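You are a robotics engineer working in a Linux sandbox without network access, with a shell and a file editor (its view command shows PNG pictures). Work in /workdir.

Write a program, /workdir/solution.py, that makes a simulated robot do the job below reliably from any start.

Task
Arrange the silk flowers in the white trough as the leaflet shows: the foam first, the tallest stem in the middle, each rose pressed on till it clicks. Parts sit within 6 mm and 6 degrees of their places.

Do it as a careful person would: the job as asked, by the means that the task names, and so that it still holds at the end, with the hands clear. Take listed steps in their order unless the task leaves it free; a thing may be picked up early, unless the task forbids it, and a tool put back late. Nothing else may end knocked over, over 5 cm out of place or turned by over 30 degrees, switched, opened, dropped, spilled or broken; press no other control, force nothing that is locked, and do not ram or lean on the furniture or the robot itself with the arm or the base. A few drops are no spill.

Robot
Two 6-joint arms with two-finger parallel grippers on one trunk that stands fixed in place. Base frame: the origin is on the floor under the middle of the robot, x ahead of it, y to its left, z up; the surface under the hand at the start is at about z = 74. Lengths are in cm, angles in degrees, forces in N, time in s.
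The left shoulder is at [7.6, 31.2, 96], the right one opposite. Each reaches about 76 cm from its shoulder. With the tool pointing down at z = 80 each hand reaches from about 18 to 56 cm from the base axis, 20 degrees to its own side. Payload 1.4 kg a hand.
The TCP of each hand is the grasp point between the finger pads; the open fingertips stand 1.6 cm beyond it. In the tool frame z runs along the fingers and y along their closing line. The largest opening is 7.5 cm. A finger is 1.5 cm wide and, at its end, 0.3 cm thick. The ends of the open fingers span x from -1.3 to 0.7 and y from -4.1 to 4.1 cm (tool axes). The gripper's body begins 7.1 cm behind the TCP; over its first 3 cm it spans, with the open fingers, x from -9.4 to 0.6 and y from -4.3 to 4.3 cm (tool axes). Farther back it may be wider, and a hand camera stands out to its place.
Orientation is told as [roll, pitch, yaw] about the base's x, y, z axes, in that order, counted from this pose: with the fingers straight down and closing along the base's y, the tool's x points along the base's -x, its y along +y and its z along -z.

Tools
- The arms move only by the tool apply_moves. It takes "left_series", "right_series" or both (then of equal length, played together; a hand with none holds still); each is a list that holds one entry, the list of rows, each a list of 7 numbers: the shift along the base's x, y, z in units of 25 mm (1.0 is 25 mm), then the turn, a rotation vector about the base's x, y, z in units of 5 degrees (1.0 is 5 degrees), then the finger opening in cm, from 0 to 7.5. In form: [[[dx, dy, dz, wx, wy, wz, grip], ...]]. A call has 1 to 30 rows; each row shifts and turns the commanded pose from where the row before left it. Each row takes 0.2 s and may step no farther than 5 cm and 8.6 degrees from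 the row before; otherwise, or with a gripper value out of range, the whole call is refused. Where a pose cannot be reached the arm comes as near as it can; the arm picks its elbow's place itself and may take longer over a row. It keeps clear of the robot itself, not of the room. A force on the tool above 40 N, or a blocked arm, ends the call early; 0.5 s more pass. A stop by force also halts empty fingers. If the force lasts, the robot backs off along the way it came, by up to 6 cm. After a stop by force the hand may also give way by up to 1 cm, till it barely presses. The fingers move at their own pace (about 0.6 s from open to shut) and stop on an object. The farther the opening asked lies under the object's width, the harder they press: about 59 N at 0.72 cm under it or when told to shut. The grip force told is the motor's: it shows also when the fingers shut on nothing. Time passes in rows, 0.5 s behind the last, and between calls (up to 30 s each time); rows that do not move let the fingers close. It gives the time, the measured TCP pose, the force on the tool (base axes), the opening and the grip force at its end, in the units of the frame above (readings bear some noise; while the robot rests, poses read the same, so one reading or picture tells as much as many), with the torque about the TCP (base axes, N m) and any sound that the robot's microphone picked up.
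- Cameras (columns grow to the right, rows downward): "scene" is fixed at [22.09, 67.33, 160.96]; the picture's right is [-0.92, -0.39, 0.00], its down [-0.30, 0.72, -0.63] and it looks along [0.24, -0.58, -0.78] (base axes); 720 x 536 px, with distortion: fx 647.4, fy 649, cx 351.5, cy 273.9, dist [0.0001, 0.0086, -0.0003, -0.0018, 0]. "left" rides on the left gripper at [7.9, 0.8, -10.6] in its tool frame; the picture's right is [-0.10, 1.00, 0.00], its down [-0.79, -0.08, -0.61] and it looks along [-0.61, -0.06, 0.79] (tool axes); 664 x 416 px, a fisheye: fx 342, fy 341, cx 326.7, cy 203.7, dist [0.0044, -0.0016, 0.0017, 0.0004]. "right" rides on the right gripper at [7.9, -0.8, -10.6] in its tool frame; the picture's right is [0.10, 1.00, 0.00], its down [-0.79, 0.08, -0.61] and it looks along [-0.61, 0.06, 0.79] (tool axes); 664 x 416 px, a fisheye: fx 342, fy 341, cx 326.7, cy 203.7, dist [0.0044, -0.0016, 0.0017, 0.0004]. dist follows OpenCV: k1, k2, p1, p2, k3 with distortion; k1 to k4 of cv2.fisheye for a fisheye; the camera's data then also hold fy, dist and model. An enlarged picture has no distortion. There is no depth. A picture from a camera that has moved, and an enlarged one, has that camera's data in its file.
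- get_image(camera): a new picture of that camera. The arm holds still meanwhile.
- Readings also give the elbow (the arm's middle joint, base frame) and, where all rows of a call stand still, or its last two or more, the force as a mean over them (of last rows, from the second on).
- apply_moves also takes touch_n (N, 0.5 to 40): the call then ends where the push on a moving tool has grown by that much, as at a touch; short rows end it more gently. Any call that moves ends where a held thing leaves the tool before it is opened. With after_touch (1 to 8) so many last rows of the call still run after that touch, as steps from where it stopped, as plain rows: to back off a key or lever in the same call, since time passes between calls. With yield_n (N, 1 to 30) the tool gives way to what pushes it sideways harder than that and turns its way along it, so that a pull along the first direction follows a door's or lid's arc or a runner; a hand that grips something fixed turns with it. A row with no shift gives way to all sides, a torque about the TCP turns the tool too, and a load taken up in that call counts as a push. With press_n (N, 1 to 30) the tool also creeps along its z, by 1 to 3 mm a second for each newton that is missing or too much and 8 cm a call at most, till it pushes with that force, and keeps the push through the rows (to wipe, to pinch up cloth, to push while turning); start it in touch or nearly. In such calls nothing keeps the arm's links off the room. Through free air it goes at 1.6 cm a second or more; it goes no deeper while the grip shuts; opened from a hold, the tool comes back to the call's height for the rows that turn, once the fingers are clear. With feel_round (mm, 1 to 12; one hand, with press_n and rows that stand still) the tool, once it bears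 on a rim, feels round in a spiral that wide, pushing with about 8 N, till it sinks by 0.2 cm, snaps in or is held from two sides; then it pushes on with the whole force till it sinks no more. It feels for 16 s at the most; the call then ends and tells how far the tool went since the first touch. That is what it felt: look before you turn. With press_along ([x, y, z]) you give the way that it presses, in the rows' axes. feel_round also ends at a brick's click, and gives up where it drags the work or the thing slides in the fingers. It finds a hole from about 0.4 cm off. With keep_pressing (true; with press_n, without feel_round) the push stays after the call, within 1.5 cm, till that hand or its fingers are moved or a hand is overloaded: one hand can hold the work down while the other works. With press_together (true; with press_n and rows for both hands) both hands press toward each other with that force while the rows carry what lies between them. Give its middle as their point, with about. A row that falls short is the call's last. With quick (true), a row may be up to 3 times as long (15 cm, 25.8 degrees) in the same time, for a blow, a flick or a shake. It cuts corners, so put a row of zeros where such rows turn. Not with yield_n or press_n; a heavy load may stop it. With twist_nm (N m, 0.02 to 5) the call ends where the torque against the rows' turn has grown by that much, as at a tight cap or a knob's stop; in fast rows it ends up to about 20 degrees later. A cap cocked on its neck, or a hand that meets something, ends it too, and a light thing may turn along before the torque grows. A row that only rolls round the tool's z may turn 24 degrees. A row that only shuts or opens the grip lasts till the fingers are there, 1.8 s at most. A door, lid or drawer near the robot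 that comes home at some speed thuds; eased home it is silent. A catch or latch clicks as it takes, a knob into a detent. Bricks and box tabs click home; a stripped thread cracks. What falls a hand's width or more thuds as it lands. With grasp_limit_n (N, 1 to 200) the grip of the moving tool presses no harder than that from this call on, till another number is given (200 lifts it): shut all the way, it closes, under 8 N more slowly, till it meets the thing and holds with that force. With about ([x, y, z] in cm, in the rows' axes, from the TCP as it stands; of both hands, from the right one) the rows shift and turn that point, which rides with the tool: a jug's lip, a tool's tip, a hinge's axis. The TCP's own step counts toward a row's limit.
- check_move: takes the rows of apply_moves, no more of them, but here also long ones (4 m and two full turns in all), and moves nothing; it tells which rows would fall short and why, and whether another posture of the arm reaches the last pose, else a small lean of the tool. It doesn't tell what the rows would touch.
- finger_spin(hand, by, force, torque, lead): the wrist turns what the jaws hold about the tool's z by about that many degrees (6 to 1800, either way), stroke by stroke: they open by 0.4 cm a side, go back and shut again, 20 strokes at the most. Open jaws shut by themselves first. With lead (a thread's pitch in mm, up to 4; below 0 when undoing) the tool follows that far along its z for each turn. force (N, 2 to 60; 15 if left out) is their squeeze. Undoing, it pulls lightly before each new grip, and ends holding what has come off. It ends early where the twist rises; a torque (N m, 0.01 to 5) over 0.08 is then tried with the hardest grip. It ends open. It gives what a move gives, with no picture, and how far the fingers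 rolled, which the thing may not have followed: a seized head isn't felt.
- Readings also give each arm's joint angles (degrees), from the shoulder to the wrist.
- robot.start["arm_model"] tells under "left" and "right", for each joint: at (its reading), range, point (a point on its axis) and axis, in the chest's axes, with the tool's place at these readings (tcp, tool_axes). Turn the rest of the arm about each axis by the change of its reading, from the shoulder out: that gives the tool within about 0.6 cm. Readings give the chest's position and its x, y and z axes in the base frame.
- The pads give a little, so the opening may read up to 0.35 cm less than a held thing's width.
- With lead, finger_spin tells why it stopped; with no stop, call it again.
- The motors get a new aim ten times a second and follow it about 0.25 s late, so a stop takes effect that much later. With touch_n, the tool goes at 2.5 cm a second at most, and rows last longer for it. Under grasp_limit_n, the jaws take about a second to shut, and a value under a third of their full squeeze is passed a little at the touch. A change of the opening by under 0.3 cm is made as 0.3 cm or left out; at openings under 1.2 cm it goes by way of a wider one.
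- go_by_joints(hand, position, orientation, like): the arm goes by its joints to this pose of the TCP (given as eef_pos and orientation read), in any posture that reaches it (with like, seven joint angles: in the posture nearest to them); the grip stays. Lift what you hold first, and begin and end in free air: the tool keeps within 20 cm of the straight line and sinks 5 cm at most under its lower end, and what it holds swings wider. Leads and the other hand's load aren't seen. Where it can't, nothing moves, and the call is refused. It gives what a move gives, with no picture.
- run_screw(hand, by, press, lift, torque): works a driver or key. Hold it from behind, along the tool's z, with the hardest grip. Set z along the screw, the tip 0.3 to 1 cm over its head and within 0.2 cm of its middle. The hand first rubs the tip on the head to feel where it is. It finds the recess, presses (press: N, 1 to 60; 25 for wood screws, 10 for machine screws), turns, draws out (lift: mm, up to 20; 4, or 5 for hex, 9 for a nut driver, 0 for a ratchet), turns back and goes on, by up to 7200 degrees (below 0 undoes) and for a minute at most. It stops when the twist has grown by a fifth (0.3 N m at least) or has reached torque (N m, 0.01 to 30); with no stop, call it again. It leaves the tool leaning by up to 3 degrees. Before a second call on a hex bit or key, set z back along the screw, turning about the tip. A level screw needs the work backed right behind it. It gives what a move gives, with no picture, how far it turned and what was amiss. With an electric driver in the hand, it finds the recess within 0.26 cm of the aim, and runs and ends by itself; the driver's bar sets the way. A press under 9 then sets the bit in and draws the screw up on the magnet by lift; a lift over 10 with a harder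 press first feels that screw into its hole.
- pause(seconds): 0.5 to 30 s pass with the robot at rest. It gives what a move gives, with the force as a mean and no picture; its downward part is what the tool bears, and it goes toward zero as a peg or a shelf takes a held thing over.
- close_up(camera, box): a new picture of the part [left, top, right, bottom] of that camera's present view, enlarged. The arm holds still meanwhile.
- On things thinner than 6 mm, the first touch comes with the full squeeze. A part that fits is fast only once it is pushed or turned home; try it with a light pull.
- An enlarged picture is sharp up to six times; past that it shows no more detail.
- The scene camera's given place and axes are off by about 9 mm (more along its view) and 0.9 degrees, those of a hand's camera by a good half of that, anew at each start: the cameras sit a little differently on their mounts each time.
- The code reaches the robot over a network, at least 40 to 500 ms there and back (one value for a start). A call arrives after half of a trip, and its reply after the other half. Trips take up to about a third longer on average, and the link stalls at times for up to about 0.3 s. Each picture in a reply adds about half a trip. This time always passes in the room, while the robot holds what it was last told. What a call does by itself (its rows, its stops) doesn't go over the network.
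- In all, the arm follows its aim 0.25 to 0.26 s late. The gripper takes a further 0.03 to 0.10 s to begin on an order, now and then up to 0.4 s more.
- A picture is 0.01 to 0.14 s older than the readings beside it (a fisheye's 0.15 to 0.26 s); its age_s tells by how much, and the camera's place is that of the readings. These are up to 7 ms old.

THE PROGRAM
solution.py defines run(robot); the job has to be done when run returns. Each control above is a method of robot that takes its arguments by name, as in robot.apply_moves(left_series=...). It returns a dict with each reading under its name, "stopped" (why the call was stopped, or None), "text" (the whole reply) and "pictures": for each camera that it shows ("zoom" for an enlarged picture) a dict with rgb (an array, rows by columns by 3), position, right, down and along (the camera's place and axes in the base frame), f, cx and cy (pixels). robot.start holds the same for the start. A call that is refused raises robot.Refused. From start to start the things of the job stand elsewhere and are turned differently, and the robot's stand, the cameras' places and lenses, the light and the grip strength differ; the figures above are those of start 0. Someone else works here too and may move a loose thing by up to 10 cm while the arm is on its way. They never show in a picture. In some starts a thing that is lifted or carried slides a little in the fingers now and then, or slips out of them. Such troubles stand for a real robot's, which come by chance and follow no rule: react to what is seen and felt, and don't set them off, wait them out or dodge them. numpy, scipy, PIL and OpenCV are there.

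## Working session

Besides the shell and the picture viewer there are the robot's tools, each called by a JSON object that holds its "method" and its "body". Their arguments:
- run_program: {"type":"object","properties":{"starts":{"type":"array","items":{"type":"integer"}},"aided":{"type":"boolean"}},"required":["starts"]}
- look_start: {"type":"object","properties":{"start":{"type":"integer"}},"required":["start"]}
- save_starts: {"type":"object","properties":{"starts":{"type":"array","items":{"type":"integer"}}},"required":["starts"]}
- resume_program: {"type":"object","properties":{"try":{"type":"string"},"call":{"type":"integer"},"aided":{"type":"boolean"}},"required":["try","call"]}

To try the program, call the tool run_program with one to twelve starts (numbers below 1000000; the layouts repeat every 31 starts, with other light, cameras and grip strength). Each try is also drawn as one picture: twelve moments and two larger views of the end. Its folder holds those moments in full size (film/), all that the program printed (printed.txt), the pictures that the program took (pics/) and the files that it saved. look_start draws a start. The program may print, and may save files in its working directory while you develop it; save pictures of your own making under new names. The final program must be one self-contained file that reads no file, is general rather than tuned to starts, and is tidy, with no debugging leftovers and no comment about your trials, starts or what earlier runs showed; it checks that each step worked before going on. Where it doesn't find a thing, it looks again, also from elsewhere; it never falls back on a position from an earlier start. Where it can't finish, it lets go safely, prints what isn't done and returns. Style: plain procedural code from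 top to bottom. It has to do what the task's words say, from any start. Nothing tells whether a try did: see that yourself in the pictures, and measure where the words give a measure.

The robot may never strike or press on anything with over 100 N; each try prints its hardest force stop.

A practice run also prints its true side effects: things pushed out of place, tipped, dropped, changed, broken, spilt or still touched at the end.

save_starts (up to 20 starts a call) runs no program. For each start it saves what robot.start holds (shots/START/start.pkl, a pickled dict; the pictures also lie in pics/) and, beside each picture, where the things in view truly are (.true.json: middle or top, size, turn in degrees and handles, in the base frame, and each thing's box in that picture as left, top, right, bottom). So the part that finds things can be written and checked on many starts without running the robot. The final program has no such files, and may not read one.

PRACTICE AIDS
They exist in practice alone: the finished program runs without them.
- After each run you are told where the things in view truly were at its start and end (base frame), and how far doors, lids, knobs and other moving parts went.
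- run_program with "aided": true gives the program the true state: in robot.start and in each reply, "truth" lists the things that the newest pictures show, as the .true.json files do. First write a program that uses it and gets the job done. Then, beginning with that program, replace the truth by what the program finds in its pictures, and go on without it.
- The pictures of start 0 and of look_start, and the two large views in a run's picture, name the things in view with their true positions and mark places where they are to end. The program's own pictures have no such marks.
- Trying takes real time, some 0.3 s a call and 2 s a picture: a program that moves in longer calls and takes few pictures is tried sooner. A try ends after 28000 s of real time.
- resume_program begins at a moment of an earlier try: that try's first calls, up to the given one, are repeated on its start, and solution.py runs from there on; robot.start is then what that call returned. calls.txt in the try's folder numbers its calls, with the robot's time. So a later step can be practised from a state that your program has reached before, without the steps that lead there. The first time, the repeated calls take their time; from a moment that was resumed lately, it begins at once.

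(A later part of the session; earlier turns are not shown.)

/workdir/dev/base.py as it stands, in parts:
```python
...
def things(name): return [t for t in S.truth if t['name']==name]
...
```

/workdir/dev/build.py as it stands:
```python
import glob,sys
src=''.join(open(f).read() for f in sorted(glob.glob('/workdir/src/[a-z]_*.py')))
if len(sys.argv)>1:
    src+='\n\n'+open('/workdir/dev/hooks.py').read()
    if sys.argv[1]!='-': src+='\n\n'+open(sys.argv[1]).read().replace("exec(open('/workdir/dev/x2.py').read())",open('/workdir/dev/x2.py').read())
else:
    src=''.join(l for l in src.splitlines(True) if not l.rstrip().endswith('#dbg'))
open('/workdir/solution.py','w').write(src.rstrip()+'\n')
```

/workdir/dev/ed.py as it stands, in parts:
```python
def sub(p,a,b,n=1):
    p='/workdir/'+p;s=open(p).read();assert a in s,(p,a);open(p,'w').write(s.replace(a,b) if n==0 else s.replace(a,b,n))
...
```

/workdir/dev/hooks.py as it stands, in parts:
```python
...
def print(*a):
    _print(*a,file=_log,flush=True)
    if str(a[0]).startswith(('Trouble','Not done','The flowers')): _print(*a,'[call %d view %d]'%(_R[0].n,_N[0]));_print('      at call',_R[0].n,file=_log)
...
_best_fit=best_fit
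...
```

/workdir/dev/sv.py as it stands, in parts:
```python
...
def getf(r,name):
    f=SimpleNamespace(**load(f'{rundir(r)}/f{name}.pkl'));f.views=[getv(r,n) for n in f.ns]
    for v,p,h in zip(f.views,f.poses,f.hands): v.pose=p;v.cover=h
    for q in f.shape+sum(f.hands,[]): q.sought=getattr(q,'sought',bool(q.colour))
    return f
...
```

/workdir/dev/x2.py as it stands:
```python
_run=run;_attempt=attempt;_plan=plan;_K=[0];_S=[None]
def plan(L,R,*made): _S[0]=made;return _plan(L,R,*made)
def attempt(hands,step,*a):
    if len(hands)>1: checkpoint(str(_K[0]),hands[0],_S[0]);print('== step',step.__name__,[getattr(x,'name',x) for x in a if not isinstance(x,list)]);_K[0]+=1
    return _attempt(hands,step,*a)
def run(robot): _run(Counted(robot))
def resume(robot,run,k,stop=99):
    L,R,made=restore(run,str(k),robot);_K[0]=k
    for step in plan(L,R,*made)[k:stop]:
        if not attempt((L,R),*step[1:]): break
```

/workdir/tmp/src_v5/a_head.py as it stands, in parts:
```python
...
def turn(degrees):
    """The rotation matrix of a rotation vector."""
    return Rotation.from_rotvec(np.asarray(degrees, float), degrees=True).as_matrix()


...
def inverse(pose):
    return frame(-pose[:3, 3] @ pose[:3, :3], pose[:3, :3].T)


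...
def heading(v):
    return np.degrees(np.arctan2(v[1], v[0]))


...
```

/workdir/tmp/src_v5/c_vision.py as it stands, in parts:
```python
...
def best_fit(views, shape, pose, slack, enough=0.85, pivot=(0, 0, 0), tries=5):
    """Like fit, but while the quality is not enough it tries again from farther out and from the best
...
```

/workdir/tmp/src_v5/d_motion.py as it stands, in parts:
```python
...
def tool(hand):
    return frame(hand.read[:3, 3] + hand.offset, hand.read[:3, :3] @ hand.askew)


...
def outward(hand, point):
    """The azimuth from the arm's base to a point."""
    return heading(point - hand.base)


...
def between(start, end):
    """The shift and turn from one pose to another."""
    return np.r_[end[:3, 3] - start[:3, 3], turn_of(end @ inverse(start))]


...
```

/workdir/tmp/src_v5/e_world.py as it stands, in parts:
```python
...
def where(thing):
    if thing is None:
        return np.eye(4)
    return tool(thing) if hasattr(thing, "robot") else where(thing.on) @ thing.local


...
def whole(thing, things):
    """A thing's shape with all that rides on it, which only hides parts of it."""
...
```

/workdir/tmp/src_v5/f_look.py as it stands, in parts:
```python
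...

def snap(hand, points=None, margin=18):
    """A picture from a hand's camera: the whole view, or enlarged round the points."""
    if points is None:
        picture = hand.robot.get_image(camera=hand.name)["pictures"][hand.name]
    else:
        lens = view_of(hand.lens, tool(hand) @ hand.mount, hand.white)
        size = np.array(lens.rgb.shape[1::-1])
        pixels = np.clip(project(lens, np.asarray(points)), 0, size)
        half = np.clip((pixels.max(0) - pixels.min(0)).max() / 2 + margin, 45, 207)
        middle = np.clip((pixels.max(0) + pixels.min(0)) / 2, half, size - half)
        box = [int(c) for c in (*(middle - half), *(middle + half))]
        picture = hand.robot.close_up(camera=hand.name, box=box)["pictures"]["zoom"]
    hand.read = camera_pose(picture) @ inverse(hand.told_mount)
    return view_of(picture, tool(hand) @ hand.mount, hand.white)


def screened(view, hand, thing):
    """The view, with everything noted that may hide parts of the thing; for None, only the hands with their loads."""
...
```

{"method": "resume_program", "body": {"try": "046_start38", "call": 490}}

```text
start 38: the program ran to its end; ended at 604 s after 3 calls; force stops 0; side effects: sf head4 is still touched; picture: runs/047_start38/film.png
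truly, at the start (base frame, cm): white trough middle [49.7, 4.1, 76.9], turned -90.0 degrees; foam block middle [36.6, 3.1, 77.3], turned -90.0 degrees; short stem middle [48.1, 39.1, 80.7], turned -100.0 degrees; medium stem middle [53.5, 42.0, 82.5], turned -100.0 degrees; tall stem middle [51.4, 27.1, 84.3], turned -100.0 degrees; medium stem middle [52.6, 34.5, 82.5], turned -100.0 degrees; short stem middle [46.9, 31.7, 80.7], turned -100.0 degrees; leaf sprig middle [44.0, 43.8, 81.8], turned -100.0 degrees; leaf sprig middle [41.5, 29.0, 81.8], turned -100.0 degrees; blue silk rose middle [56.1, -32.0, 77.4], turned -70.0 degrees; white silk rose middle [64.3, -32.7, 77.4], turned -70.0 degrees; pink silk rose middle [53.7, -25.4, 77.4], turned -70.0 degrees; white silk rose middle [59.6, -19.5, 77.4], turned -70.0 degrees; blue silk rose middle [61.9, -26.1, 77.4], turned -70.0 degrees; stem stand middle [48.0, 35.3, 76.1], turned -100.0 degrees; flower head stand middle [58.2, -27.5, 75.1], turned -70.0 degrees
truly, at the end (base frame, cm): white trough middle [49.7, 4.1, 76.9], turned -90.0 degrees; foam block middle [49.8, 4.2, 78.0], turned -90.0 degrees; short stem middle [49.8, 13.4, 83.1], turned -154.0 degrees; medium stem middle [49.8, 8.8, 84.9], turned -141.0 degrees; tall stem middle [50.1, 4.0, 86.7], turned -130.0 degrees; medium stem middle [49.9, -0.4, 84.9], turned -80.0 degrees; short stem middle [50.1, -4.9, 83.0], turned -60.0 degrees; leaf sprig middle [44.0, 43.8, 81.8], turned -100.0 degrees; leaf sprig middle [41.5, 29.0, 81.8], turned -100.0 degrees; blue silk rose middle [56.0, -32.0, 77.4], turned -70.0 degrees; white silk rose middle [64.3, -32.7, 77.4], turned -70.0 degrees; pink silk rose middle [53.6, -25.4, 77.4], turned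 -70.0 degrees; white silk rose middle [59.5, -19.5, 77.4], turned -70.0 degrees; blue silk rose middle [50.8, -5.1, 89.6], turned -41.0 degrees; leaflet middle [76.1, 4.1, 87.3], turned -90.0 degrees; flower head stand middle [58.1, -27.5, 75.1], turned -70.0 degrees
time_s: 604.0
left_eef_pos: [32.33, 29.56, 104.66]
left_orientation: [1.7, -32.9, -0.3]
left_force: [-0.4, 0.5, -1.0]
left_mean force: [-0.25, -0.23, -0.61]
left_wrist_torque: [-0.02, -0.02, 0.05]
left_width: 7.47
left_gripper_force: 0.1
left_joint angles: [2.5, -20.8, 0.0, 109.5, 58.4, 92.9, 1.8]
left_elbow: [-1.4, 30.31, 120.7]
right_eef_pos: [50.33, -4.92, 89.79]
right_orientation: [7.3, -40.9, 44.1]
right_force: [-1.7, -0.8, 21.4]
right_mean force: [-2.2, -1.47, 21.01]
right_wrist_torque: [-0.15, 0.06, -0.02]
right_width: 3.8
right_gripper_force: 50.6
right_joint angles: [24.4, 31.6, 0.0, 89.2, 22.0, 70.2, -15.7]
right_elbow: [20.39, -23.51, 118.5]
chest position: [-0.03, -0.01, 96.0]
chest axes: [[1.0, 0.0, 0.0004], [0.0, 1.0, 0.0], [-0.0004, 0.0, 1.0]]
```

```bash
cd /workdir; grep right runs/047_start38/printed.txt | cut -c1-200; python3 - <<'E'
import glob,cv2,numpy as np
fs=sorted(glob.glob('/workdir/runs/047_start38/pics/*.png'))[-2:]
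a=cv2.imread(fs[0])[::-1,::-1];b=cv2.imread(fs[1])[::-1,::-1];b=cv2.resize(b,(int(b.shape[1]*a.shape[0]/b.shape[0]),a.shape[0]))
cv2.imwrite('/workdir/tmp/a.png',cv2.resize(np.hstack([a,b]),None,fx=.75,fy=.75,interpolation=cv2.INTER_AREA))
E
```

```text
right_eef_pos: [50.33, -4.92, 89.79]
right_orientation: [7.3, -40.9, 44.1]
right_force: [-1.7, -0.8, 21.4]
right_mean force: [-2.2, -1.47, 21.01]
right_wrist_torque: [-0.15, 0.06, -0.02]
right_width: 3.8
right_gripper_force: 50.6
right_joint angles: [24.4, 31.6, 0.0, 89.2, 22.0, 70.2, -15.7]
right_elbow: [20.39, -23.51, 118.5]
```

View /workdir/tmp/a.png

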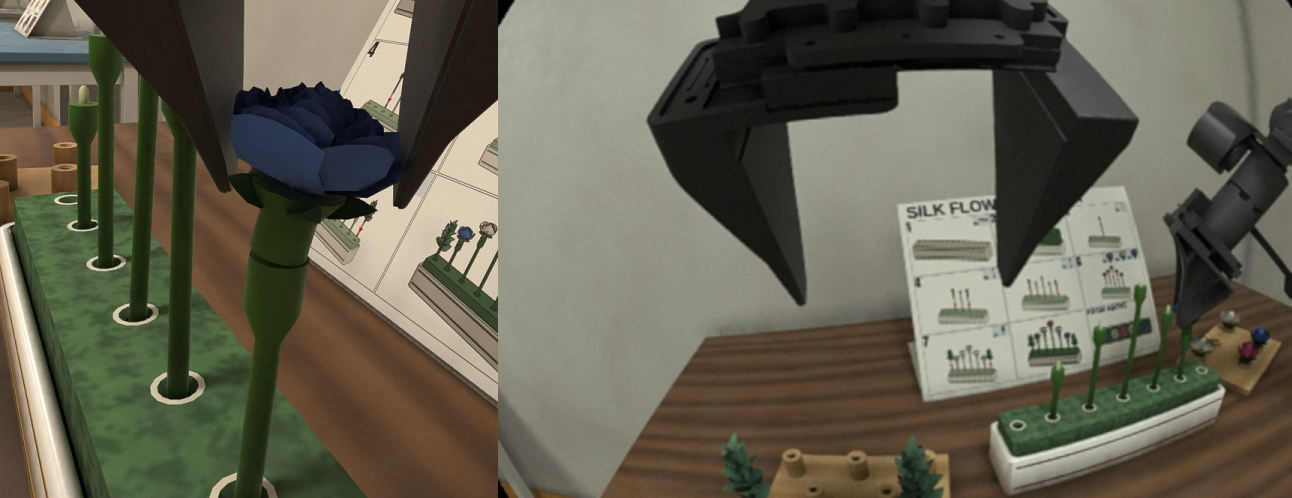

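```bash
cd /workdir; python3 - <<'E'
exec(open('/workdir/dev/ed.py').read())
sub('src/f_look.py','''def snap(hand, points=None''','''def white_of(rgb, rough):
    """The colour that white has in a picture: that of its brightest parts among those near a rough estimate."""
    pixels = rgb[::3, ::3].reshape(-1, 3) + 1.0
    tints = pixels / pixels[:, 1:2]
    pale = (np.abs(np.log(tints / rough)).max(1) < 0.2) & (pixels.max(1) < 250)
    if pale.mean() < 0.05:
        return rough
    return np.float32(np.median(tints[pale & (pixels[:, 1] >= np.percentile(pixels[pale, 1], 80))], 0) * (1, 1, 1.02))


def snap(hand, points=None''')
sub('src/f_look.py','''        picture = hand.robot.get_image(camera=hand.name)["pictures"][hand.name]
''','''        picture = hand.robot.get_image(camera=hand.name)["pictures"][hand.name]
        hand.white = white_of(picture["rgb"], hand.white)
''')
E
cat > tmp/q.py <<'E'
exec(open('/workdir/dev/sv.py').read().split("if __name__")[0])
for name in ('004_1','005_1','008_1'):
    f=getf('046_start41',name);v=f.views[0];w=white_of(v.rgb*v.white,v.white);w2=white_of(v.rgb*v.white,w);print(v.white,w,w2);v.rgb=v.rgb*v.white/w
    print(f.q,best_fit(f.views,f.shape,f.guess,np.array(f.slack,float),0.8)[1])
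E
python3 tmp/q.py
cat > dev/x9.py <<'E'
exec(open('/workdir/dev/x2.py').read())
_show=show;_press=press;_B=[None]
def gauge(hand):
    foam=hand.things[1];rose=[t for t in hand.things if t.on is hand][0];p=where(rose)[:3,3]
    pts=np.r_[[p],[p*(1,1,0)+UP*80+d for d in((0,9,0),(0,-9,0),(4,0,0),(-4,0,-3))]]
    v=screened(snap(hand,pts),hand,foam)
    pose,q=_best_fit([v],whole(foam,hand.things),foam.local,(1.5,1.5,1.5,4,4,4),0.85)
    return foam.local@inverse(pose)@tool(hand),tool(hand),q
def press(hand):
    _B[0]=gauge(hand);return _press(hand)
def show(h,tag=''):
    _show(h,tag)
    if tag.startswith(('pressed','eased')):
        t0,r0,q0=_B[0];t1,r1,q1=gauge(h);az=heading(r0[:3,1])-90;A=turn((0,0,az));d=between(t0,t1)-between(r0,r1)
        print('GAUGE',tag[:12],'z %.0f az %.0f out %.0f'%(r0[2,3],az,outward(h,r0[:3,3])),'unread',d[:3]@A,d[3:]@A,'F %.0f'%h.reply['right_force'][2],'q %.2f %.2f'%(q0,q1))
E
python3 dev/build.py dev/x9.py
```

```text
[0.93 1.   0.93] [0.97 1.   0.96] [0.97 1.   0.96]
0.5780070149074474 0.9619722178282629
[0.93 1.   0.93] [0.97 1.   0.96] [0.97 1.   0.96]
0.4251564795510709 0.9221161390541106
[0.93 1.   0.93] [0.97 1.   0.96] [0.97 1.   0.96]
0.5828927545239692 0.9218672472623255
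```

{"method": "run_program", "body": {"starts": [41,38,42,43,44]}}

```text
start 41: the program ran to its end; ended at 1635 s after 1072 calls; force stops 0; side effects: none; picture: runs/048_start41/film.png
truly, at the start (base frame, cm): white trough middle [49.7, 4.1, 76.9], turned -90.0 degrees; foam block middle [36.7, 4.1, 77.3], turned -90.0 degrees; short stem middle [51.0, 40.5, 80.7], turned -94.0 degrees; medium stem middle [56.0, 43.9, 82.5], turned -94.0 degrees; tall stem middle [55.4, 28.8, 84.3], turned -94.0 degrees; medium stem middle [55.9, 36.3, 82.5], turned -94.0 degrees; short stem middle [50.5, 33.0, 80.7], turned -94.0 degrees; leaf sprig middle [46.4, 44.7, 81.8], turned -94.0 degrees; leaf sprig middle [45.4, 29.7, 81.8], turned -94.0 degrees; blue silk rose middle [45.4, -29.3, 77.4], turned -118.0 degrees; white silk rose middle [50.4, -35.9, 77.4], turned -118.0 degrees; pink silk rose middle [48.6, -23.1, 77.4], turned -118.0 degrees; white silk rose middle [56.9, -23.6, 77.4], turned -118.0 degrees; blue silk rose middle [53.6, -29.7, 77.4], turned -118.0 degrees; stem stand middle [51.2, 36.7, 76.1], turned -94.0 degrees; flower head stand middle [50.1, -27.9, 75.1], turned -118.0 degrees
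truly, at the end (base frame, cm): white trough middle [49.7, 4.1, 76.9], turned -90.0 degrees; foam block middle [49.8, 4.0, 78.0], turned -90.0 degrees; short stem middle [49.8, 13.2, 83.1], turned -153.0 degrees; medium stem middle [49.8, 8.6, 84.9], turned -135.0 degrees; tall stem middle [49.7, 4.0, 86.7], turned -116.0 degrees; medium stem middle [49.8, -0.5, 84.9], turned -79.0 degrees; short stem middle [49.7, -5.2, 83.1], turned -41.0 degrees; leaf sprig middle [49.7, 17.2, 84.1], turned -57.0 degrees; leaf sprig middle [50.0, -9.1, 84.2], turned -156.0 degrees; blue silk rose middle [49.7, -5.2, 89.6], turned -58.0 degrees; white silk rose middle [49.8, 8.6, 93.2], turned -55.0 degrees; pink silk rose middle [49.7, 4.0, 96.8], turned -90.0 degrees; white silk rose middle [49.8, -0.5, 93.2], turned -96.0 degrees; blue silk rose middle [49.8, 13.2, 89.6], turned -79.0 degrees; flower head stand middle [49.9, -27.9, 75.1], turned -118.0 degrees; stem stand middle [51.2, 36.7, 76.1], turned -94.0 degrees
The flowers are arranged. [call 1072 view 194]

start 38: the program ran to its end; ended at 1508 s after 1297 calls; force stops 0; side effects: none; picture: runs/048_start38/film.png
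truly, at the start (base frame, cm): white trough middle [49.7, 4.1, 76.9], turned -90.0 degrees; foam block middle [36.6, 3.1, 77.3], turned -90.0 degrees; short stem middle [48.1, 39.1, 80.7], turned -100.0 degrees; medium stem middle [53.5, 42.0, 82.5], turned -100.0 degrees; tall stem middle [51.4, 27.1, 84.3], turned -100.0 degrees; medium stem middle [52.6, 34.5, 82.5], turned -100.0 degrees; short stem middle [46.9, 31.7, 80.7], turned -100.0 degrees; leaf sprig middle [44.0, 43.8, 81.8], turned -100.0 degrees; leaf sprig middle [41.5, 29.0, 81.8], turned -100.0 degrees; blue silk rose middle [56.1, -32.0, 77.4], turned -70.0 degrees; white silk rose middle [64.3, -32.7, 77.4], turned -70.0 degrees; pink silk rose middle [53.7, -25.4, 77.4], turned -70.0 degrees; white silk rose middle [59.6, -19.5, 77.4], turned -70.0 degrees; blue silk rose middle [61.9, -26.1, 77.4], turned -70.0 degrees; stem stand middle [48.0, 35.3, 76.1], turned -100.0 degrees; flower head stand middle [58.2, -27.5, 75.1], turned -70.0 degrees
truly, at the end (base frame, cm): white trough middle [49.7, 4.1, 76.9], turned -90.0 degrees; foam block middle [49.7, 4.1, 78.0], turned -90.0 degrees; short stem middle [49.7, 13.4, 83.1], turned -154.0 degrees; medium stem middle [49.7, 8.8, 84.9], turned -135.0 degrees; tall stem middle [49.8, 4.2, 86.7], turned -135.0 degrees; medium stem middle [49.8, -0.5, 84.9], turned -81.0 degrees; short stem middle [49.7, -5.1, 83.1], turned -45.0 degrees; leaf sprig middle [50.0, 17.4, 84.2], turned -65.0 degrees; leaf sprig middle [49.6, -9.1, 84.1], turned -150.0 degrees; blue silk rose middle [49.7, -5.1, 89.6], turned -43.0 degrees; white silk rose middle [49.7, 8.8, 93.2], turned -22.0 degrees; pink silk rose middle [49.8, 4.2, 96.8], turned -37.0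 degrees; white silk rose middle [49.8, -0.5, 93.2], turned -68.0 degrees; blue silk rose middle [49.7, 13.4, 89.6], turned -39.0 degrees; stem stand middle [47.9, 35.3, 76.1], turned -99.0 degrees; flower head stand middle [57.7, -27.6, 75.1], turned -70.0 degrees
Trouble: the right hand does not get to where it should. [call 364 view 55]
Trouble: the foam is not where it was. [call 457 view 69]
The flowers are arranged. [call 1297 view 223]

start 42: the program ran to its end; ended at 1514 s after 1135 calls; force stops 0; side effects: none; picture: runs/048_start42/film.png
truly, at the start (base frame, cm): white trough middle [49.7, 4.1, 76.9], turned -90.0 degrees; foam block middle [36.7, 5.6, 77.3], turned -93.0 degrees; short stem middle [54.4, 41.7, 80.7], turned -84.0 degrees; medium stem middle [58.7, 46.0, 82.5], turned -84.0 degrees; tall stem middle [60.8, 31.0, 84.3], turned -84.0 degrees; medium stem middle [59.9, 38.5, 82.5], turned -84.0 degrees; short stem middle [55.1, 34.3, 80.7], turned -84.0 degrees; leaf sprig middle [49.1, 45.1, 81.8], turned -84.0 degrees; leaf sprig middle [50.7, 30.2, 81.8], turned -84.0 degrees; blue silk rose middle [45.2, -33.4, 77.4], turned -99.0 degrees; white silk rose middle [52.1, -38.0, 77.4], turned -99.0 degrees; pink silk rose middle [46.2, -26.5, 77.4], turned -99.0 degrees; white silk rose middle [54.2, -24.2, 77.4], turned -99.0 degrees; blue silk rose middle [53.1, -31.1, 77.4], turned -99.0 degrees; flower head stand middle [49.2, -30.5, 75.1], turned -99.0 degrees; stem stand middle [55.2, 38.1, 76.1], turned -84.0 degrees
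truly, at the end (base frame, cm): white trough middle [49.7, 4.1, 76.9], turned -90.0 degrees; foam block middle [49.7, 4.0, 78.0], turned -90.0 degrees; short stem middle [49.8, 13.3, 83.1], turned -145.0 degrees; medium stem middle [49.6, 8.6, 84.9], turned -117.0 degrees; tall stem middle [49.6, 4.0, 86.7], turned -117.0 degrees; medium stem middle [49.7, -0.5, 84.9], turned -68.0 degrees; short stem middle [49.7, -5.2, 83.1], turned -25.0 degrees; leaf sprig middle [49.8, 17.1, 84.2], turned -50.0 degrees; leaf sprig middle [49.7, -9.3, 84.2], turned -138.0 degrees; blue silk rose middle [49.7, -5.2, 89.6], turned -38.0 degrees; white silk rose middle [49.6, 8.6, 93.2], turned -74.0 degrees; pink silk rose middle [49.6, 4.0, 96.8], turned -52.0 degrees; white silk rose middle [49.7, -0.5, 93.2], turned -56.0 degrees; blue silk rose middle [50.0, 13.5, 89.6], turned -45.0 degrees; flower head stand middle [48.8, -30.5, 75.1], turned -98.0 degrees; stem stand middle [55.1, 38.0, 76.1], turned -84.0 degrees
The flowers are arranged. [call 1135 view 202]

start 43: the program ran to its end; ended at 415 s after 293 calls; force stops 0; side effects: sf stem4 is still touched; picture: runs/048_start43/film.png
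truly, at the start (base frame, cm): white trough middle [49.7, 4.1, 76.9], turned -90.0 degrees; foam block middle [36.7, 5.4, 77.3], turned -86.0 degrees; short stem middle [51.7, 44.1, 80.7], turned -122.0 degrees; medium stem middle [57.7, 44.7, 82.5], turned -122.0 degrees; tall stem middle [50.0, 31.7, 84.3], turned -122.0 degrees; medium stem middle [54.0, 38.1, 82.5], turned -122.0 degrees; short stem middle [47.6, 37.7, 80.7], turned -122.0 degrees; leaf sprig middle [49.6, 49.9, 81.8], turned -122.0 degrees; leaf sprig middle [41.6, 37.3, 81.8], turned -122.0 degrees; blue silk rose middle [50.5, -34.0, 77.4], turned -98.0 degrees; white silk rose middle [57.5, -38.5, 77.4], turned -98.0 degrees; pink silk rose middle [51.4, -27.1, 77.4], turned -98.0 degrees; white silk rose middle [59.3, -24.6, 77.4], turned -98.0 degrees; blue silk rose middle [58.4, -31.5, 77.4], turned -98.0 degrees; stem stand middle [50.1, 40.6, 76.1], turned -122.0 degrees; flower head stand middle [54.4, -31.0, 75.1], turned -98.0 degrees
truly, at the end (base frame, cm): white trough middle [49.7, 4.1, 76.9], turned -90.0 degrees; foam block middle [49.8, 4.1, 78.0], turned -90.0 degrees; short stem middle [51.7, 44.0, 80.7], turned -122.0 degrees; medium stem middle [49.8, 8.7, 84.9], turned -167.0 degrees; tall stem middle [49.8, 4.2, 86.7], turned -158.0 degrees; medium stem middle [49.8, -0.5, 84.9], turned -135.0 degrees; short stem middle [47.9, 37.7, 87.8], turned -122.0 degrees; leaf sprig middle [49.7, 49.9, 81.8], turned -122.0 degrees; leaf sprig middle [41.6, 37.2, 81.8], turned -122.0 degrees; blue silk rose middle [50.5, -34.0, 77.4], turned -98.0 degrees; white silk rose middle [57.5, -38.5, 77.4], turned -98.0 degrees; pink silk rose middle [51.4, -27.1, 77.4], turned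 -98.0 degrees; white silk rose middle [59.3, -24.6, 77.4], turned -98.0 degrees; blue silk rose middle [58.4, -31.5, 77.4], turned -98.0 degrees; stem stand middle [50.1, 40.6, 76.1], turned -122.0 degrees; flower head stand middle [54.4, -31.0, 75.1], turned -98.0 degrees
Trouble: the left hand finds no free way. [call 271 view 46]
Trouble: the left hand finds no free way. [call 278 view 47]
Trouble: the left hand finds no free way. [call 285 view 48]
Trouble: the left hand finds no free way. [call 292 view 49]
Not done: short stem, short stem, blue rose, blue rose, white rose, white rose, pink rose, check of the roses, leaf sprig, leaf sprig, check of the roses. [call 293 view 49]

start 44: the program ran to its end; ended at 1211 s after 1063 calls; force stops 0; side effects: none; picture: runs/048_start44/film.png
truly, at the start (base frame, cm): white trough middle [49.7, 4.1, 76.9], turned -90.0 degrees; foam block middle [36.8, 3.3, 77.3], turned -94.0 degrees; short stem middle [55.8, 38.1, 80.7], turned -106.0 degrees; medium stem middle [61.4, 40.4, 82.5], turned -106.0 degrees; tall stem middle [57.8, 25.7, 84.3], turned -106.0 degrees; medium stem middle [59.8, 33.0, 82.5], turned -106.0 degrees; short stem middle [53.7, 30.8, 80.7], turned -106.0 degrees; leaf sprig middle [52.1, 43.1, 81.8], turned -106.0 degrees; leaf sprig middle [48.1, 28.7, 81.8], turned -106.0 degrees; blue silk rose middle [49.4, -28.7, 77.4], turned -106.0 degrees; white silk rose middle [55.7, -34.1, 77.4], turned -106.0 degrees; pink silk rose middle [51.4, -21.9, 77.4], turned -106.0 degrees; white silk rose middle [59.6, -20.7, 77.4], turned -106.0 degrees; blue silk rose middle [57.6, -27.4, 77.4], turned -106.0 degrees; flower head stand middle [53.8, -26.3, 75.1], turned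 -106.0 degrees; stem stand middle [55.2, 34.3, 76.1], turned -106.0 degrees
truly, at the end (base frame, cm): white trough middle [49.7, 4.1, 76.9], turned -90.0 degrees; foam block middle [49.7, 4.0, 78.0], turned -90.0 degrees; short stem middle [49.8, 13.2, 83.1], turned -154.0 degrees; medium stem middle [49.7, 8.6, 84.9], turned -142.0 degrees; tall stem middle [49.6, 4.0, 86.7], turned -133.0 degrees; medium stem middle [49.6, -0.6, 84.9], turned -81.0 degrees; short stem middle [49.5, -5.3, 83.1], turned -45.0 degrees; leaf sprig middle [49.6, 17.2, 84.1], turned -64.0 degrees; leaf sprig middle [49.5, -9.3, 84.2], turned -160.0 degrees; blue silk rose middle [49.4, -5.4, 89.6], turned -62.0 degrees; white silk rose middle [49.7, 8.6, 93.2], turned -101.0 degrees; pink silk rose middle [49.6, 4.0, 96.8], turned -71.0 degrees; white silk rose middle [49.6, -0.6, 93.2], turned -60.0 degrees; blue silk rose middle [50.0, 13.2, 89.6], turned -36.0 degrees; flower head stand middle [53.5, -26.3, 75.1], turned -106.0 degrees; stem stand middle [55.2, 34.3, 76.1], turned -106.0 degrees
The flowers are arranged. [call 1063 view 190]
```

```bash
cd /workdir; grep GAUGE runs/048*/log.txt | sed 's/runs.048_start//; s/.log.txt:GAUGE//' | awk '$0 ~ /pressed/' | cut -c1-130; echo; tail -42 runs/048_start43/log.txt | head -24 | cut -c1-170; for v in 364 457; do grep -B8 "at call $v" runs/048_start38/log.txt | cut -c1-190; done
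```

```text
38 pressed True z 90 az 50 out 29 unread [ 0.32 -0.17  1.07] [-0.68 -1.73 -0.05] F 22 q 0.99 0.94
38 pressed True z 90 az 51 out 44 unread [ 0.21 -0.3   1.69] [ 0.47 -0.83  0.3 ] F 9 q 0.91 0.85
38 pressed True z 94 az 13 out 34 unread [ 0.19 -0.14  1.28] [ 0.4  -0.6   0.18] F 6 q 0.99 0.96
38 pressed True z 94 az 48 out 41 unread [ 0.07 -0.16  1.19] [-0.12 -0.9  -0.09] F 14 q 0.94 0.92
38 pressed True z 97 az 38 out 38 unread [0.06 0.02 0.22] [ 0.19 -0.17 -0.02] F 7 q 0.94 0.95
41 pressed True z 90 az 51 out 31 unread [-0.04 -0.15  0.85] [-0.1  -0.37  0.25] F 11 q 0.98 0.98
41 pressed True z 90 az 10 out 45 unread [-0.2   0.05  0.34] [-0.09 -0.68 -0.1 ] F 9 q 1.00 0.99
41 pressed True z 94 az 20 out 34 unread [ 0.11 -0.11  0.48] [-0.22 -0.5   0.2 ] F 14 q 0.99 0.99
41 pressed True z 94 az 48 out 42 unread [0.01 0.05 0.24] [-0.03 -0.28  0.1 ] F 9 q 1.00 1.00
41 pressed True z 97 az 38 out 39 unread [-0.07  0.02  0.26] [-0.19 -0.34 -0.03] F 10 q 0.97 1.00
42 pressed True z 90 az 53 out 31 unread [ 0.04 -0.06  0.34] [-0.21 -0.33  0.07] F 12 q 1.00 0.96
42 pressed True z 90 az 45 out 45 unread [ 0.1  -0.12  0.59] [-0.21 -0.37 -0.19] F 12 q 1.00 0.98
42 pressed True z 94 az 49 out 35 unread [0.03 0.06 0.76] [-0.18 -0.26  0.11] F 10 q 0.92 0.97
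42 pressed True z 94 az 14 out 42 unread [ 0.25 -0.14  1.3 ] [-0.05 -1.05  0.05] F 10 q 0.98 0.97
42 pressed True z 98 az 51 out 38 unread [-0.   -0.09  0.42] [-0.05 -0.43 -0.02] F 11 q 1.00 1.00
44 pressed True z 90 az 50 out 30 unread [ 0.24 -0.05  1.84] [ 0.34 -0.25  0.1 ] F 8 q 0.99 0.95
44 pressed True z 90 az 51 out 45 unread [0.24 0.19 1.9 ] [ 0.1  -0.32  0.23] F 6 q 0.99 0.93
44 pressed True z 94 az 47 out 34 unread [0.09 0.14 0.66] [ 0.01 -0.36  0.13] F 11 q 0.98 0.98
44 pressed True z 94 az -0 out 41 unread [0.05 0.03 0.49] [-0.11  0.23 -0.42] F 11 q 0.57 0.67
44 pressed True z 98 az 45 out 38 unread [ 0.   -0.13  0.28] [ 0.07 -0.25  0.04] F 9 q 0.93 0.92

back off [-0.63  0.31  0.71] [0.9, 1.3, 1.5, 1.5, 1.5, 1.5, 1.5]
    backed [ 0.15 -0.07 -0.57  0.05  0.08  0.  ]
    backed [ 0.11 -0.1   0.07 -0.21 -0.34 -0.1 ]
    backed [-0.29  0.03  0.01  0.03  0.34 -0.03]
   look right [25. 12. 34.] cost 4.0 0
   fit [43] 22 foam q 0.99 [50.11  4.21 74.68] moved [0.13 0.02 0.01] [-0.  0.  0.] 0.0s
   anchor right foam [-0.13 -0.1  -0.51] 0.1
   look right [60. 28. 34.] cost 2.0 0
   fit [44] 22 foam q 1.00 [50.07  4.28 74.62] moved [ 0.05 -0.02 -0.05] [-0.   0.   0.1] 0.0s
   anchor right foam [ 0.08 -0.01 -0.17] 0.0
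   fit [43, 44] 3 stem q 0.99 [50.09  8.91 77.63] moved [-0.   -0.03 -0.11] [ 0.1 -0.2  0. ] 0.1s
in foam medium stem [-4.57 -0.02  2.96] lean [ 0.2 -0. ] yaw 64.0 q 0.99
== checkpoint 5 call 255 t 355.8
== step set_stem ['left', 'short stem', 'foam', 9.2]
   look left [12. 50. 37.] cost 0.2 0
   fit [45] 18 wood q 0.93 [50.82 39.33 73.96] moved [-0.06  0.05 -0.04] [-0.1  0.1  0.1] 0.0s
   anchor left stem stand [ 0.07 -0.13  0.15] 0.0
   fit [46] 62 stem q 0.77 [47.09 36.8  76.1 ] moved [-0.02  0.99  0.8 ] [ 1.2 -0.  -0. ] 0.2s
shut 379.7 [48.11 36.77 84.5 ] [10.7, -39.8, 71.6] F [-0.5, -0.13, 0.31] w 1.23 50.1 off [ 0.62 -0.63  0.71] ask [ 5.7 -4.8 -5.9]  
   ! short 271 check_move ['left hand : row 2, 3 (row 2: joint 4 at its end (1 is at the shoulder); short by 1.0 cm and 1.0 degrees; no clear posture from her']
Trouble: the left hand finds no free way.
      at call 271
   look right [44. 51. 37.] cost 0.5 0
   fit [47] 22 foam q 0.95 [50.32  4.3  74.64] moved [ 0.04  0.23 -0.03] [ 0.6 -0.5  0.1] 0.0s
   ! short 359 check_move ["right hand : row 3 (row 3: 's body; short by 8.5 cm and 4.0 degrees; another posture of the arm)"]
   ! short 360 check_move ["right hand : row 3 (row 3: 's body; short by 7.4 cm and 2.0 degrees; another posture of the arm)"]
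   tight routes [-0.1, -0.2, -0.7, -1.1]
   ! short 361 check_move ["right hand : row 2, 3 (row 2: 's body; short by 6.4 cm and 7.0 degrees; another posture of the arm)"]
   ! short 362 check_move ["right hand : row 2, 3 (row 2: 's body; short by 5.9 cm and 16.0 degrees; another posture of the arm)"]
   look right [25. 12. 42.] cost 6.0 0
   ! short 364 apply_moves ["right hand out of reach, approached as far as the arm can: row 17 (row 17: 's body; short by 1.9 cm and 1.0 degrees)"]
Trouble: the right hand does not get to where it should.
      at call 364
   fit [68] 21 wood q 0.92 [ 58.68 -28.35  74.3 ] moved [-0.81  0.53  0.3 ] [0.1 1.6 0.6] 0.0s
   anchor right rose stand [0.28 1.08 1.81] 1.2
shut 521.9 [ 56.06 -33.03  78.04] [6.1, -41.3, 14.8] F [-1.32, 0.1, 0.39] w 3.8 50.7 off [-0.28 -0.55 -0.43] ask [ 4.1  1.4 -2.3]  
az 50.200872528574415
   look left [-15.  12.  33.] cost 0.0 0
   fit [69] 28 foam q 0.57 [51.39  3.99 77.31] moved [-0.64  1.18  2.64] [ 2.7 -1.7 -0.4] 0.1s
   fit [69] 28 foam q 0.45 [38.94  9.87 81.1 ] moved [-3.01  1.62  4.84] [-1.4 -3.1  0.3] 0.3s
Trouble: the foam is not where it was.
      at call 457
```

```bash
cd /workdir; ls; wc -l src/*.py; ls dev
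```

```text
dev
pics
runs
shots
solution.py
src
start0
tmp
   72 src/a_head.py
  105 src/b_shapes.py
  290 src/c_vision.py
  149 src/d_motion.py
  135 src/e_world.py
  198 src/f_look.py
  403 src/g_steps.py
  120 src/h_run.py
 1472 total
__pycache__
base.py
bench.py
build.py
ed.py
hooks.py
kin.py
models.py
refit.py
sv.py
vis.py
why.py
x1.py
x2.py
x3.py
x4.py
x5.py
x6.py
x7.py
x9.py
```

```bash
cd /workdir; cat src/a_head.py src/b_shapes.py
```

```text
"""Arrange the silk flowers in the trough as the leaflet shows. Lengths are in cm."""
import heapq
from types import SimpleNamespace

import cv2
import numpy as np
from scipy.optimize import linear_sum_assignment
from scipy.spatial import ConvexHull
from scipy.spatial.transform import Rotation

UP = np.array([0.0, 0.0, 1.0])
TABLE = 74.0
RANDOM = np.random.default_rng(0)


# ---------------------------------------------------------------- poses (4 x 4 matrices)

def unit(v):
    return v / (np.linalg.norm(v, axis=-1, keepdims=True) + 1e-12)


def frame(position=(0, 0, 0), rotation=np.eye(3)):
    pose = np.eye(4)
    pose[:3, :3], pose[:3, 3] = rotation, position
    return pose


def turn(degrees):
    """The rotation matrix of a rotation vector."""
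    return Rotation.from_rotvec(np.asarray(degrees, float), degrees=True).as_matrix()


def turn_of(rotation):
    return Rotation.from_matrix(rotation[:3, :3]).as_rotvec(degrees=True)


def turn_about(point, degrees):
    rotation = turn(degrees)
    return frame(point - rotation @ point, rotation)


def turn_between(a, b):
    """The shortest rotation vector that takes direction a to direction b."""
    axis = np.cross(a, b)
    return unit(axis) * np.degrees(np.arctan2(np.linalg.norm(axis), a @ b))


def inverse(pose):
    return frame(-pose[:3, 3] @ pose[:3, :3], pose[:3, :3].T)


def apply(pose, points):
    return np.asarray(points, float) @ pose[:3, :3].T + pose[:3, 3]


def on_table(x, y, yaw):
    return frame((x, y, TABLE), turn((0, 0, yaw)))


def heading(v):
    return np.degrees(np.arctan2(v[1], v[0]))


def towards(azimuth):
    return np.array([np.cos(np.radians(azimuth)), np.sin(np.radians(azimuth)), 0.0])


def tool_pose(position, azimuth, tilt):
    """The tool with its fingers swung up by tilt from straight down, towards azimuth."""
    return frame(position, turn((0, 0, azimuth)) @ turn((0, -tilt, 0)) @ np.diag([-1.0, 1.0, -1.0]))


# ---------------------------------------------------------------- shapes (lists of convex pieces)

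def piece(points, colour=None):
    """A convex piece. One with a colour is sought in pictures; any other only hides things and is in the way."""
    points = np.asarray(points, float)
    hull = ConvexHull(points)
    edges = np.array([(*np.delete(corners, k), face, other)
                      for face, (corners, others) in enumerate(zip(hull.simplices, hull.neighbors))
                      for k, other in enumerate(others) if face < other])
    return SimpleNamespace(points=points, planes=hull.equations, edges=edges, colour=colour, sought=bool(colour))


def placed(pose, shape, plain=False):
    """The shape moved to a pose; a plain one is not sought."""
    moved = []
    for p in shape:
        normals = p.planes[:, :3] @ pose[:3, :3].T
        planes = np.c_[normals, p.planes[:, 3] - normals @ pose[:3, 3]]
        moved.append(SimpleNamespace(points=apply(pose, p.points), planes=planes, edges=p.edges,
                                     colour=p.colour, sought=p.sought and not plain))
    return moved


def corners(shape, pose):
    return apply(pose, np.vstack([p.points for p in shape]))


def lathe(profile, colour=None, at=(0, 0), sides=20):
    """A round piece from (radius, height) pairs."""
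    angles = np.arange(sides) * 2 * np.pi / sides
    return piece([(at[0] + r * np.cos(a), at[1] + r * np.sin(a), z) for r, z in profile for a in angles], colour)


def slab(length, width, low, high, corner, colour=None, bevel=0.0):
    """An upright box with rounded corners and bevelled rims."""
    arc = np.radians([0, 30, 60, 90])
    levels = [(bevel, low), (0, low + bevel), (0, high - bevel), (bevel, high)]
    return piece([(sx * (length / 2 - corner + (corner - inset) * np.cos(a)),
                   sy * (width / 2 - corner + (corner - inset) * np.sin(a)), z)
                  for inset, z in levels for sx in (-1, 1) for sy in (-1, 1) for a in arc], colour)


def box(xs, ys, zs, colour=None):
    return piece([(x, y, z) for x in xs for y in ys for z in zs], colour)


def stem_shape(length):
    """A stem from its foot up: shaft, knob and pin."""
    return [lathe([(0.2, 0), (0.29, 0.2), (0.29, length - 2.8)], "stem"),
            lathe([(0.29, length - 2.9), (0.63, length - 2.1), (0.63, length - 0.9)], "green"),
            lathe([(0.25, length - 0.9), (0.25, length)], sides=6)]


def rose_shape(colour):
    """A rose from its foot up: socket, sepals and bloom."""
    return [lathe([(0.58, 0), (0.625, 0.05), (0.625, 1.2)], "green"),
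            lathe([(0.7, 0.95), (1.7, 1.2), (1.7, 1.8)], sides=10),
            lathe([(1.0, 1.7), (1.9, 2.9), (1.8, 3.3), (0.6, 4.0)], colour, sides=10)]


def gripper_shape(opening):
    """The hand in its tool frame, a little larger than it is."""
    shape = [box((-9.4, 0.9), (-5, 5), (-10, -6.5)), box((-8, -0.5), (-3.5, 3.5), (-26, -10)),
             box((-1, 9.3), (-2.2, 2.2), (-13, -9.3))]
    root = [(0.7, -1, 0.9), (-3, -1, 0.7)]
    for side in (-1, 1):
        for corners in (root + [(0.7, 1.75, 0.35), (-0.6, 1.75, 0.35)],
                        root + [(0.7, -7, 3.6), (-9.4, -7, 3.6), (-9.4, -5.3, 2)]):
            shape.append(piece([(x, side * (opening / 2 + y), z) for x, z, thick in corners for y in (-0.05, thick)]))
    return shape


def fingertips_shape(opening):
    """The exact ends of the fingers in the tool frame; a plain block hides their cut."""
    corners = [(0.6, 1.6, 0.27), (-0.47, 1.6, 0.27), (0.6, -0.9, 0.72), (-2.67, -0.9, 0.45)]
    shape = []
    for side in (-1, 1):
        shape.append(piece([(x, side * (opening / 2 + y), z) for x, z, thick in corners for y in (0, thick)], "dark"))
        shape.append(box((-6, 0.9), (side * (opening / 2 - 1), side * (opening / 2 + 2)), (-4, -0.7)))
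    return shape


SOCKET = rose_shape(None)

FOAM_WIDTH, FOAM_HEIGHT, DEPTH = 5.4, 6.62, 3.55
HOLES = (-13.2, -9.2, -4.6, 0.0, 4.6, 9.2, 13.2)
FOAM = [slab(29.2, FOAM_WIDTH, 0, FOAM_HEIGHT, 0.4, "foam")] + [
    lathe([(0.825, FOAM_HEIGHT), (0.825, FOAM_HEIGHT + 0.02)], "white", (x, 0), 12) for x in HOLES]

RIM, FLOOR = 5.7, 0.67
TROUGH = [slab(30.8, 7.0, 0, RIM, 0.8, "white", 0.29)] + [
    box((-14.6, 14.6), (side * 3.5, side * 3.52), (z - 0.11, z + 0.11), "stripe") for side in (-1, 1) for z in (1.27, 4.48)]

SPRIG_LENGTH = 12.9
LEAVES = lathe([(0.6, 6.4), (2.0, 7.0), (1.7, 9.5), (0.9, SPRIG_LENGTH)], "foam", sides=8)
SPRIG = [lathe([(0.2, 0), (0.265, 0.2), (0.265, 7.0)], "stem")] + placed(np.eye(4), [LEAVES], plain=True)

SEAT = 1.3
TUBES = ((7.5, 4.5), (0, 4.5), (-7.5, 4.5), (3.75, -0.5), (-3.75, -0.5), (7.5, -5.5), (-7.5, -5.5))
STEM_STAND = [slab(20, 15.6, 0, 1.2, 0.2, "wood", 0.13)] + [lathe([(1.05, 1.2), (1.05, 4.15)], "wood", at) for at in TUBES]

CUPS = ((-3.5, -3.5), (3.5, -3.5), (-7, 4), (0, 4), (7, 4))
ROSE_STAND = [slab(20, 14, 0, 1.2, 0.2, "wood", 0.13)] + [lathe([(1.28, 1.2), (1.28, 2.1)], "wood", at) for at in CUPS]
```

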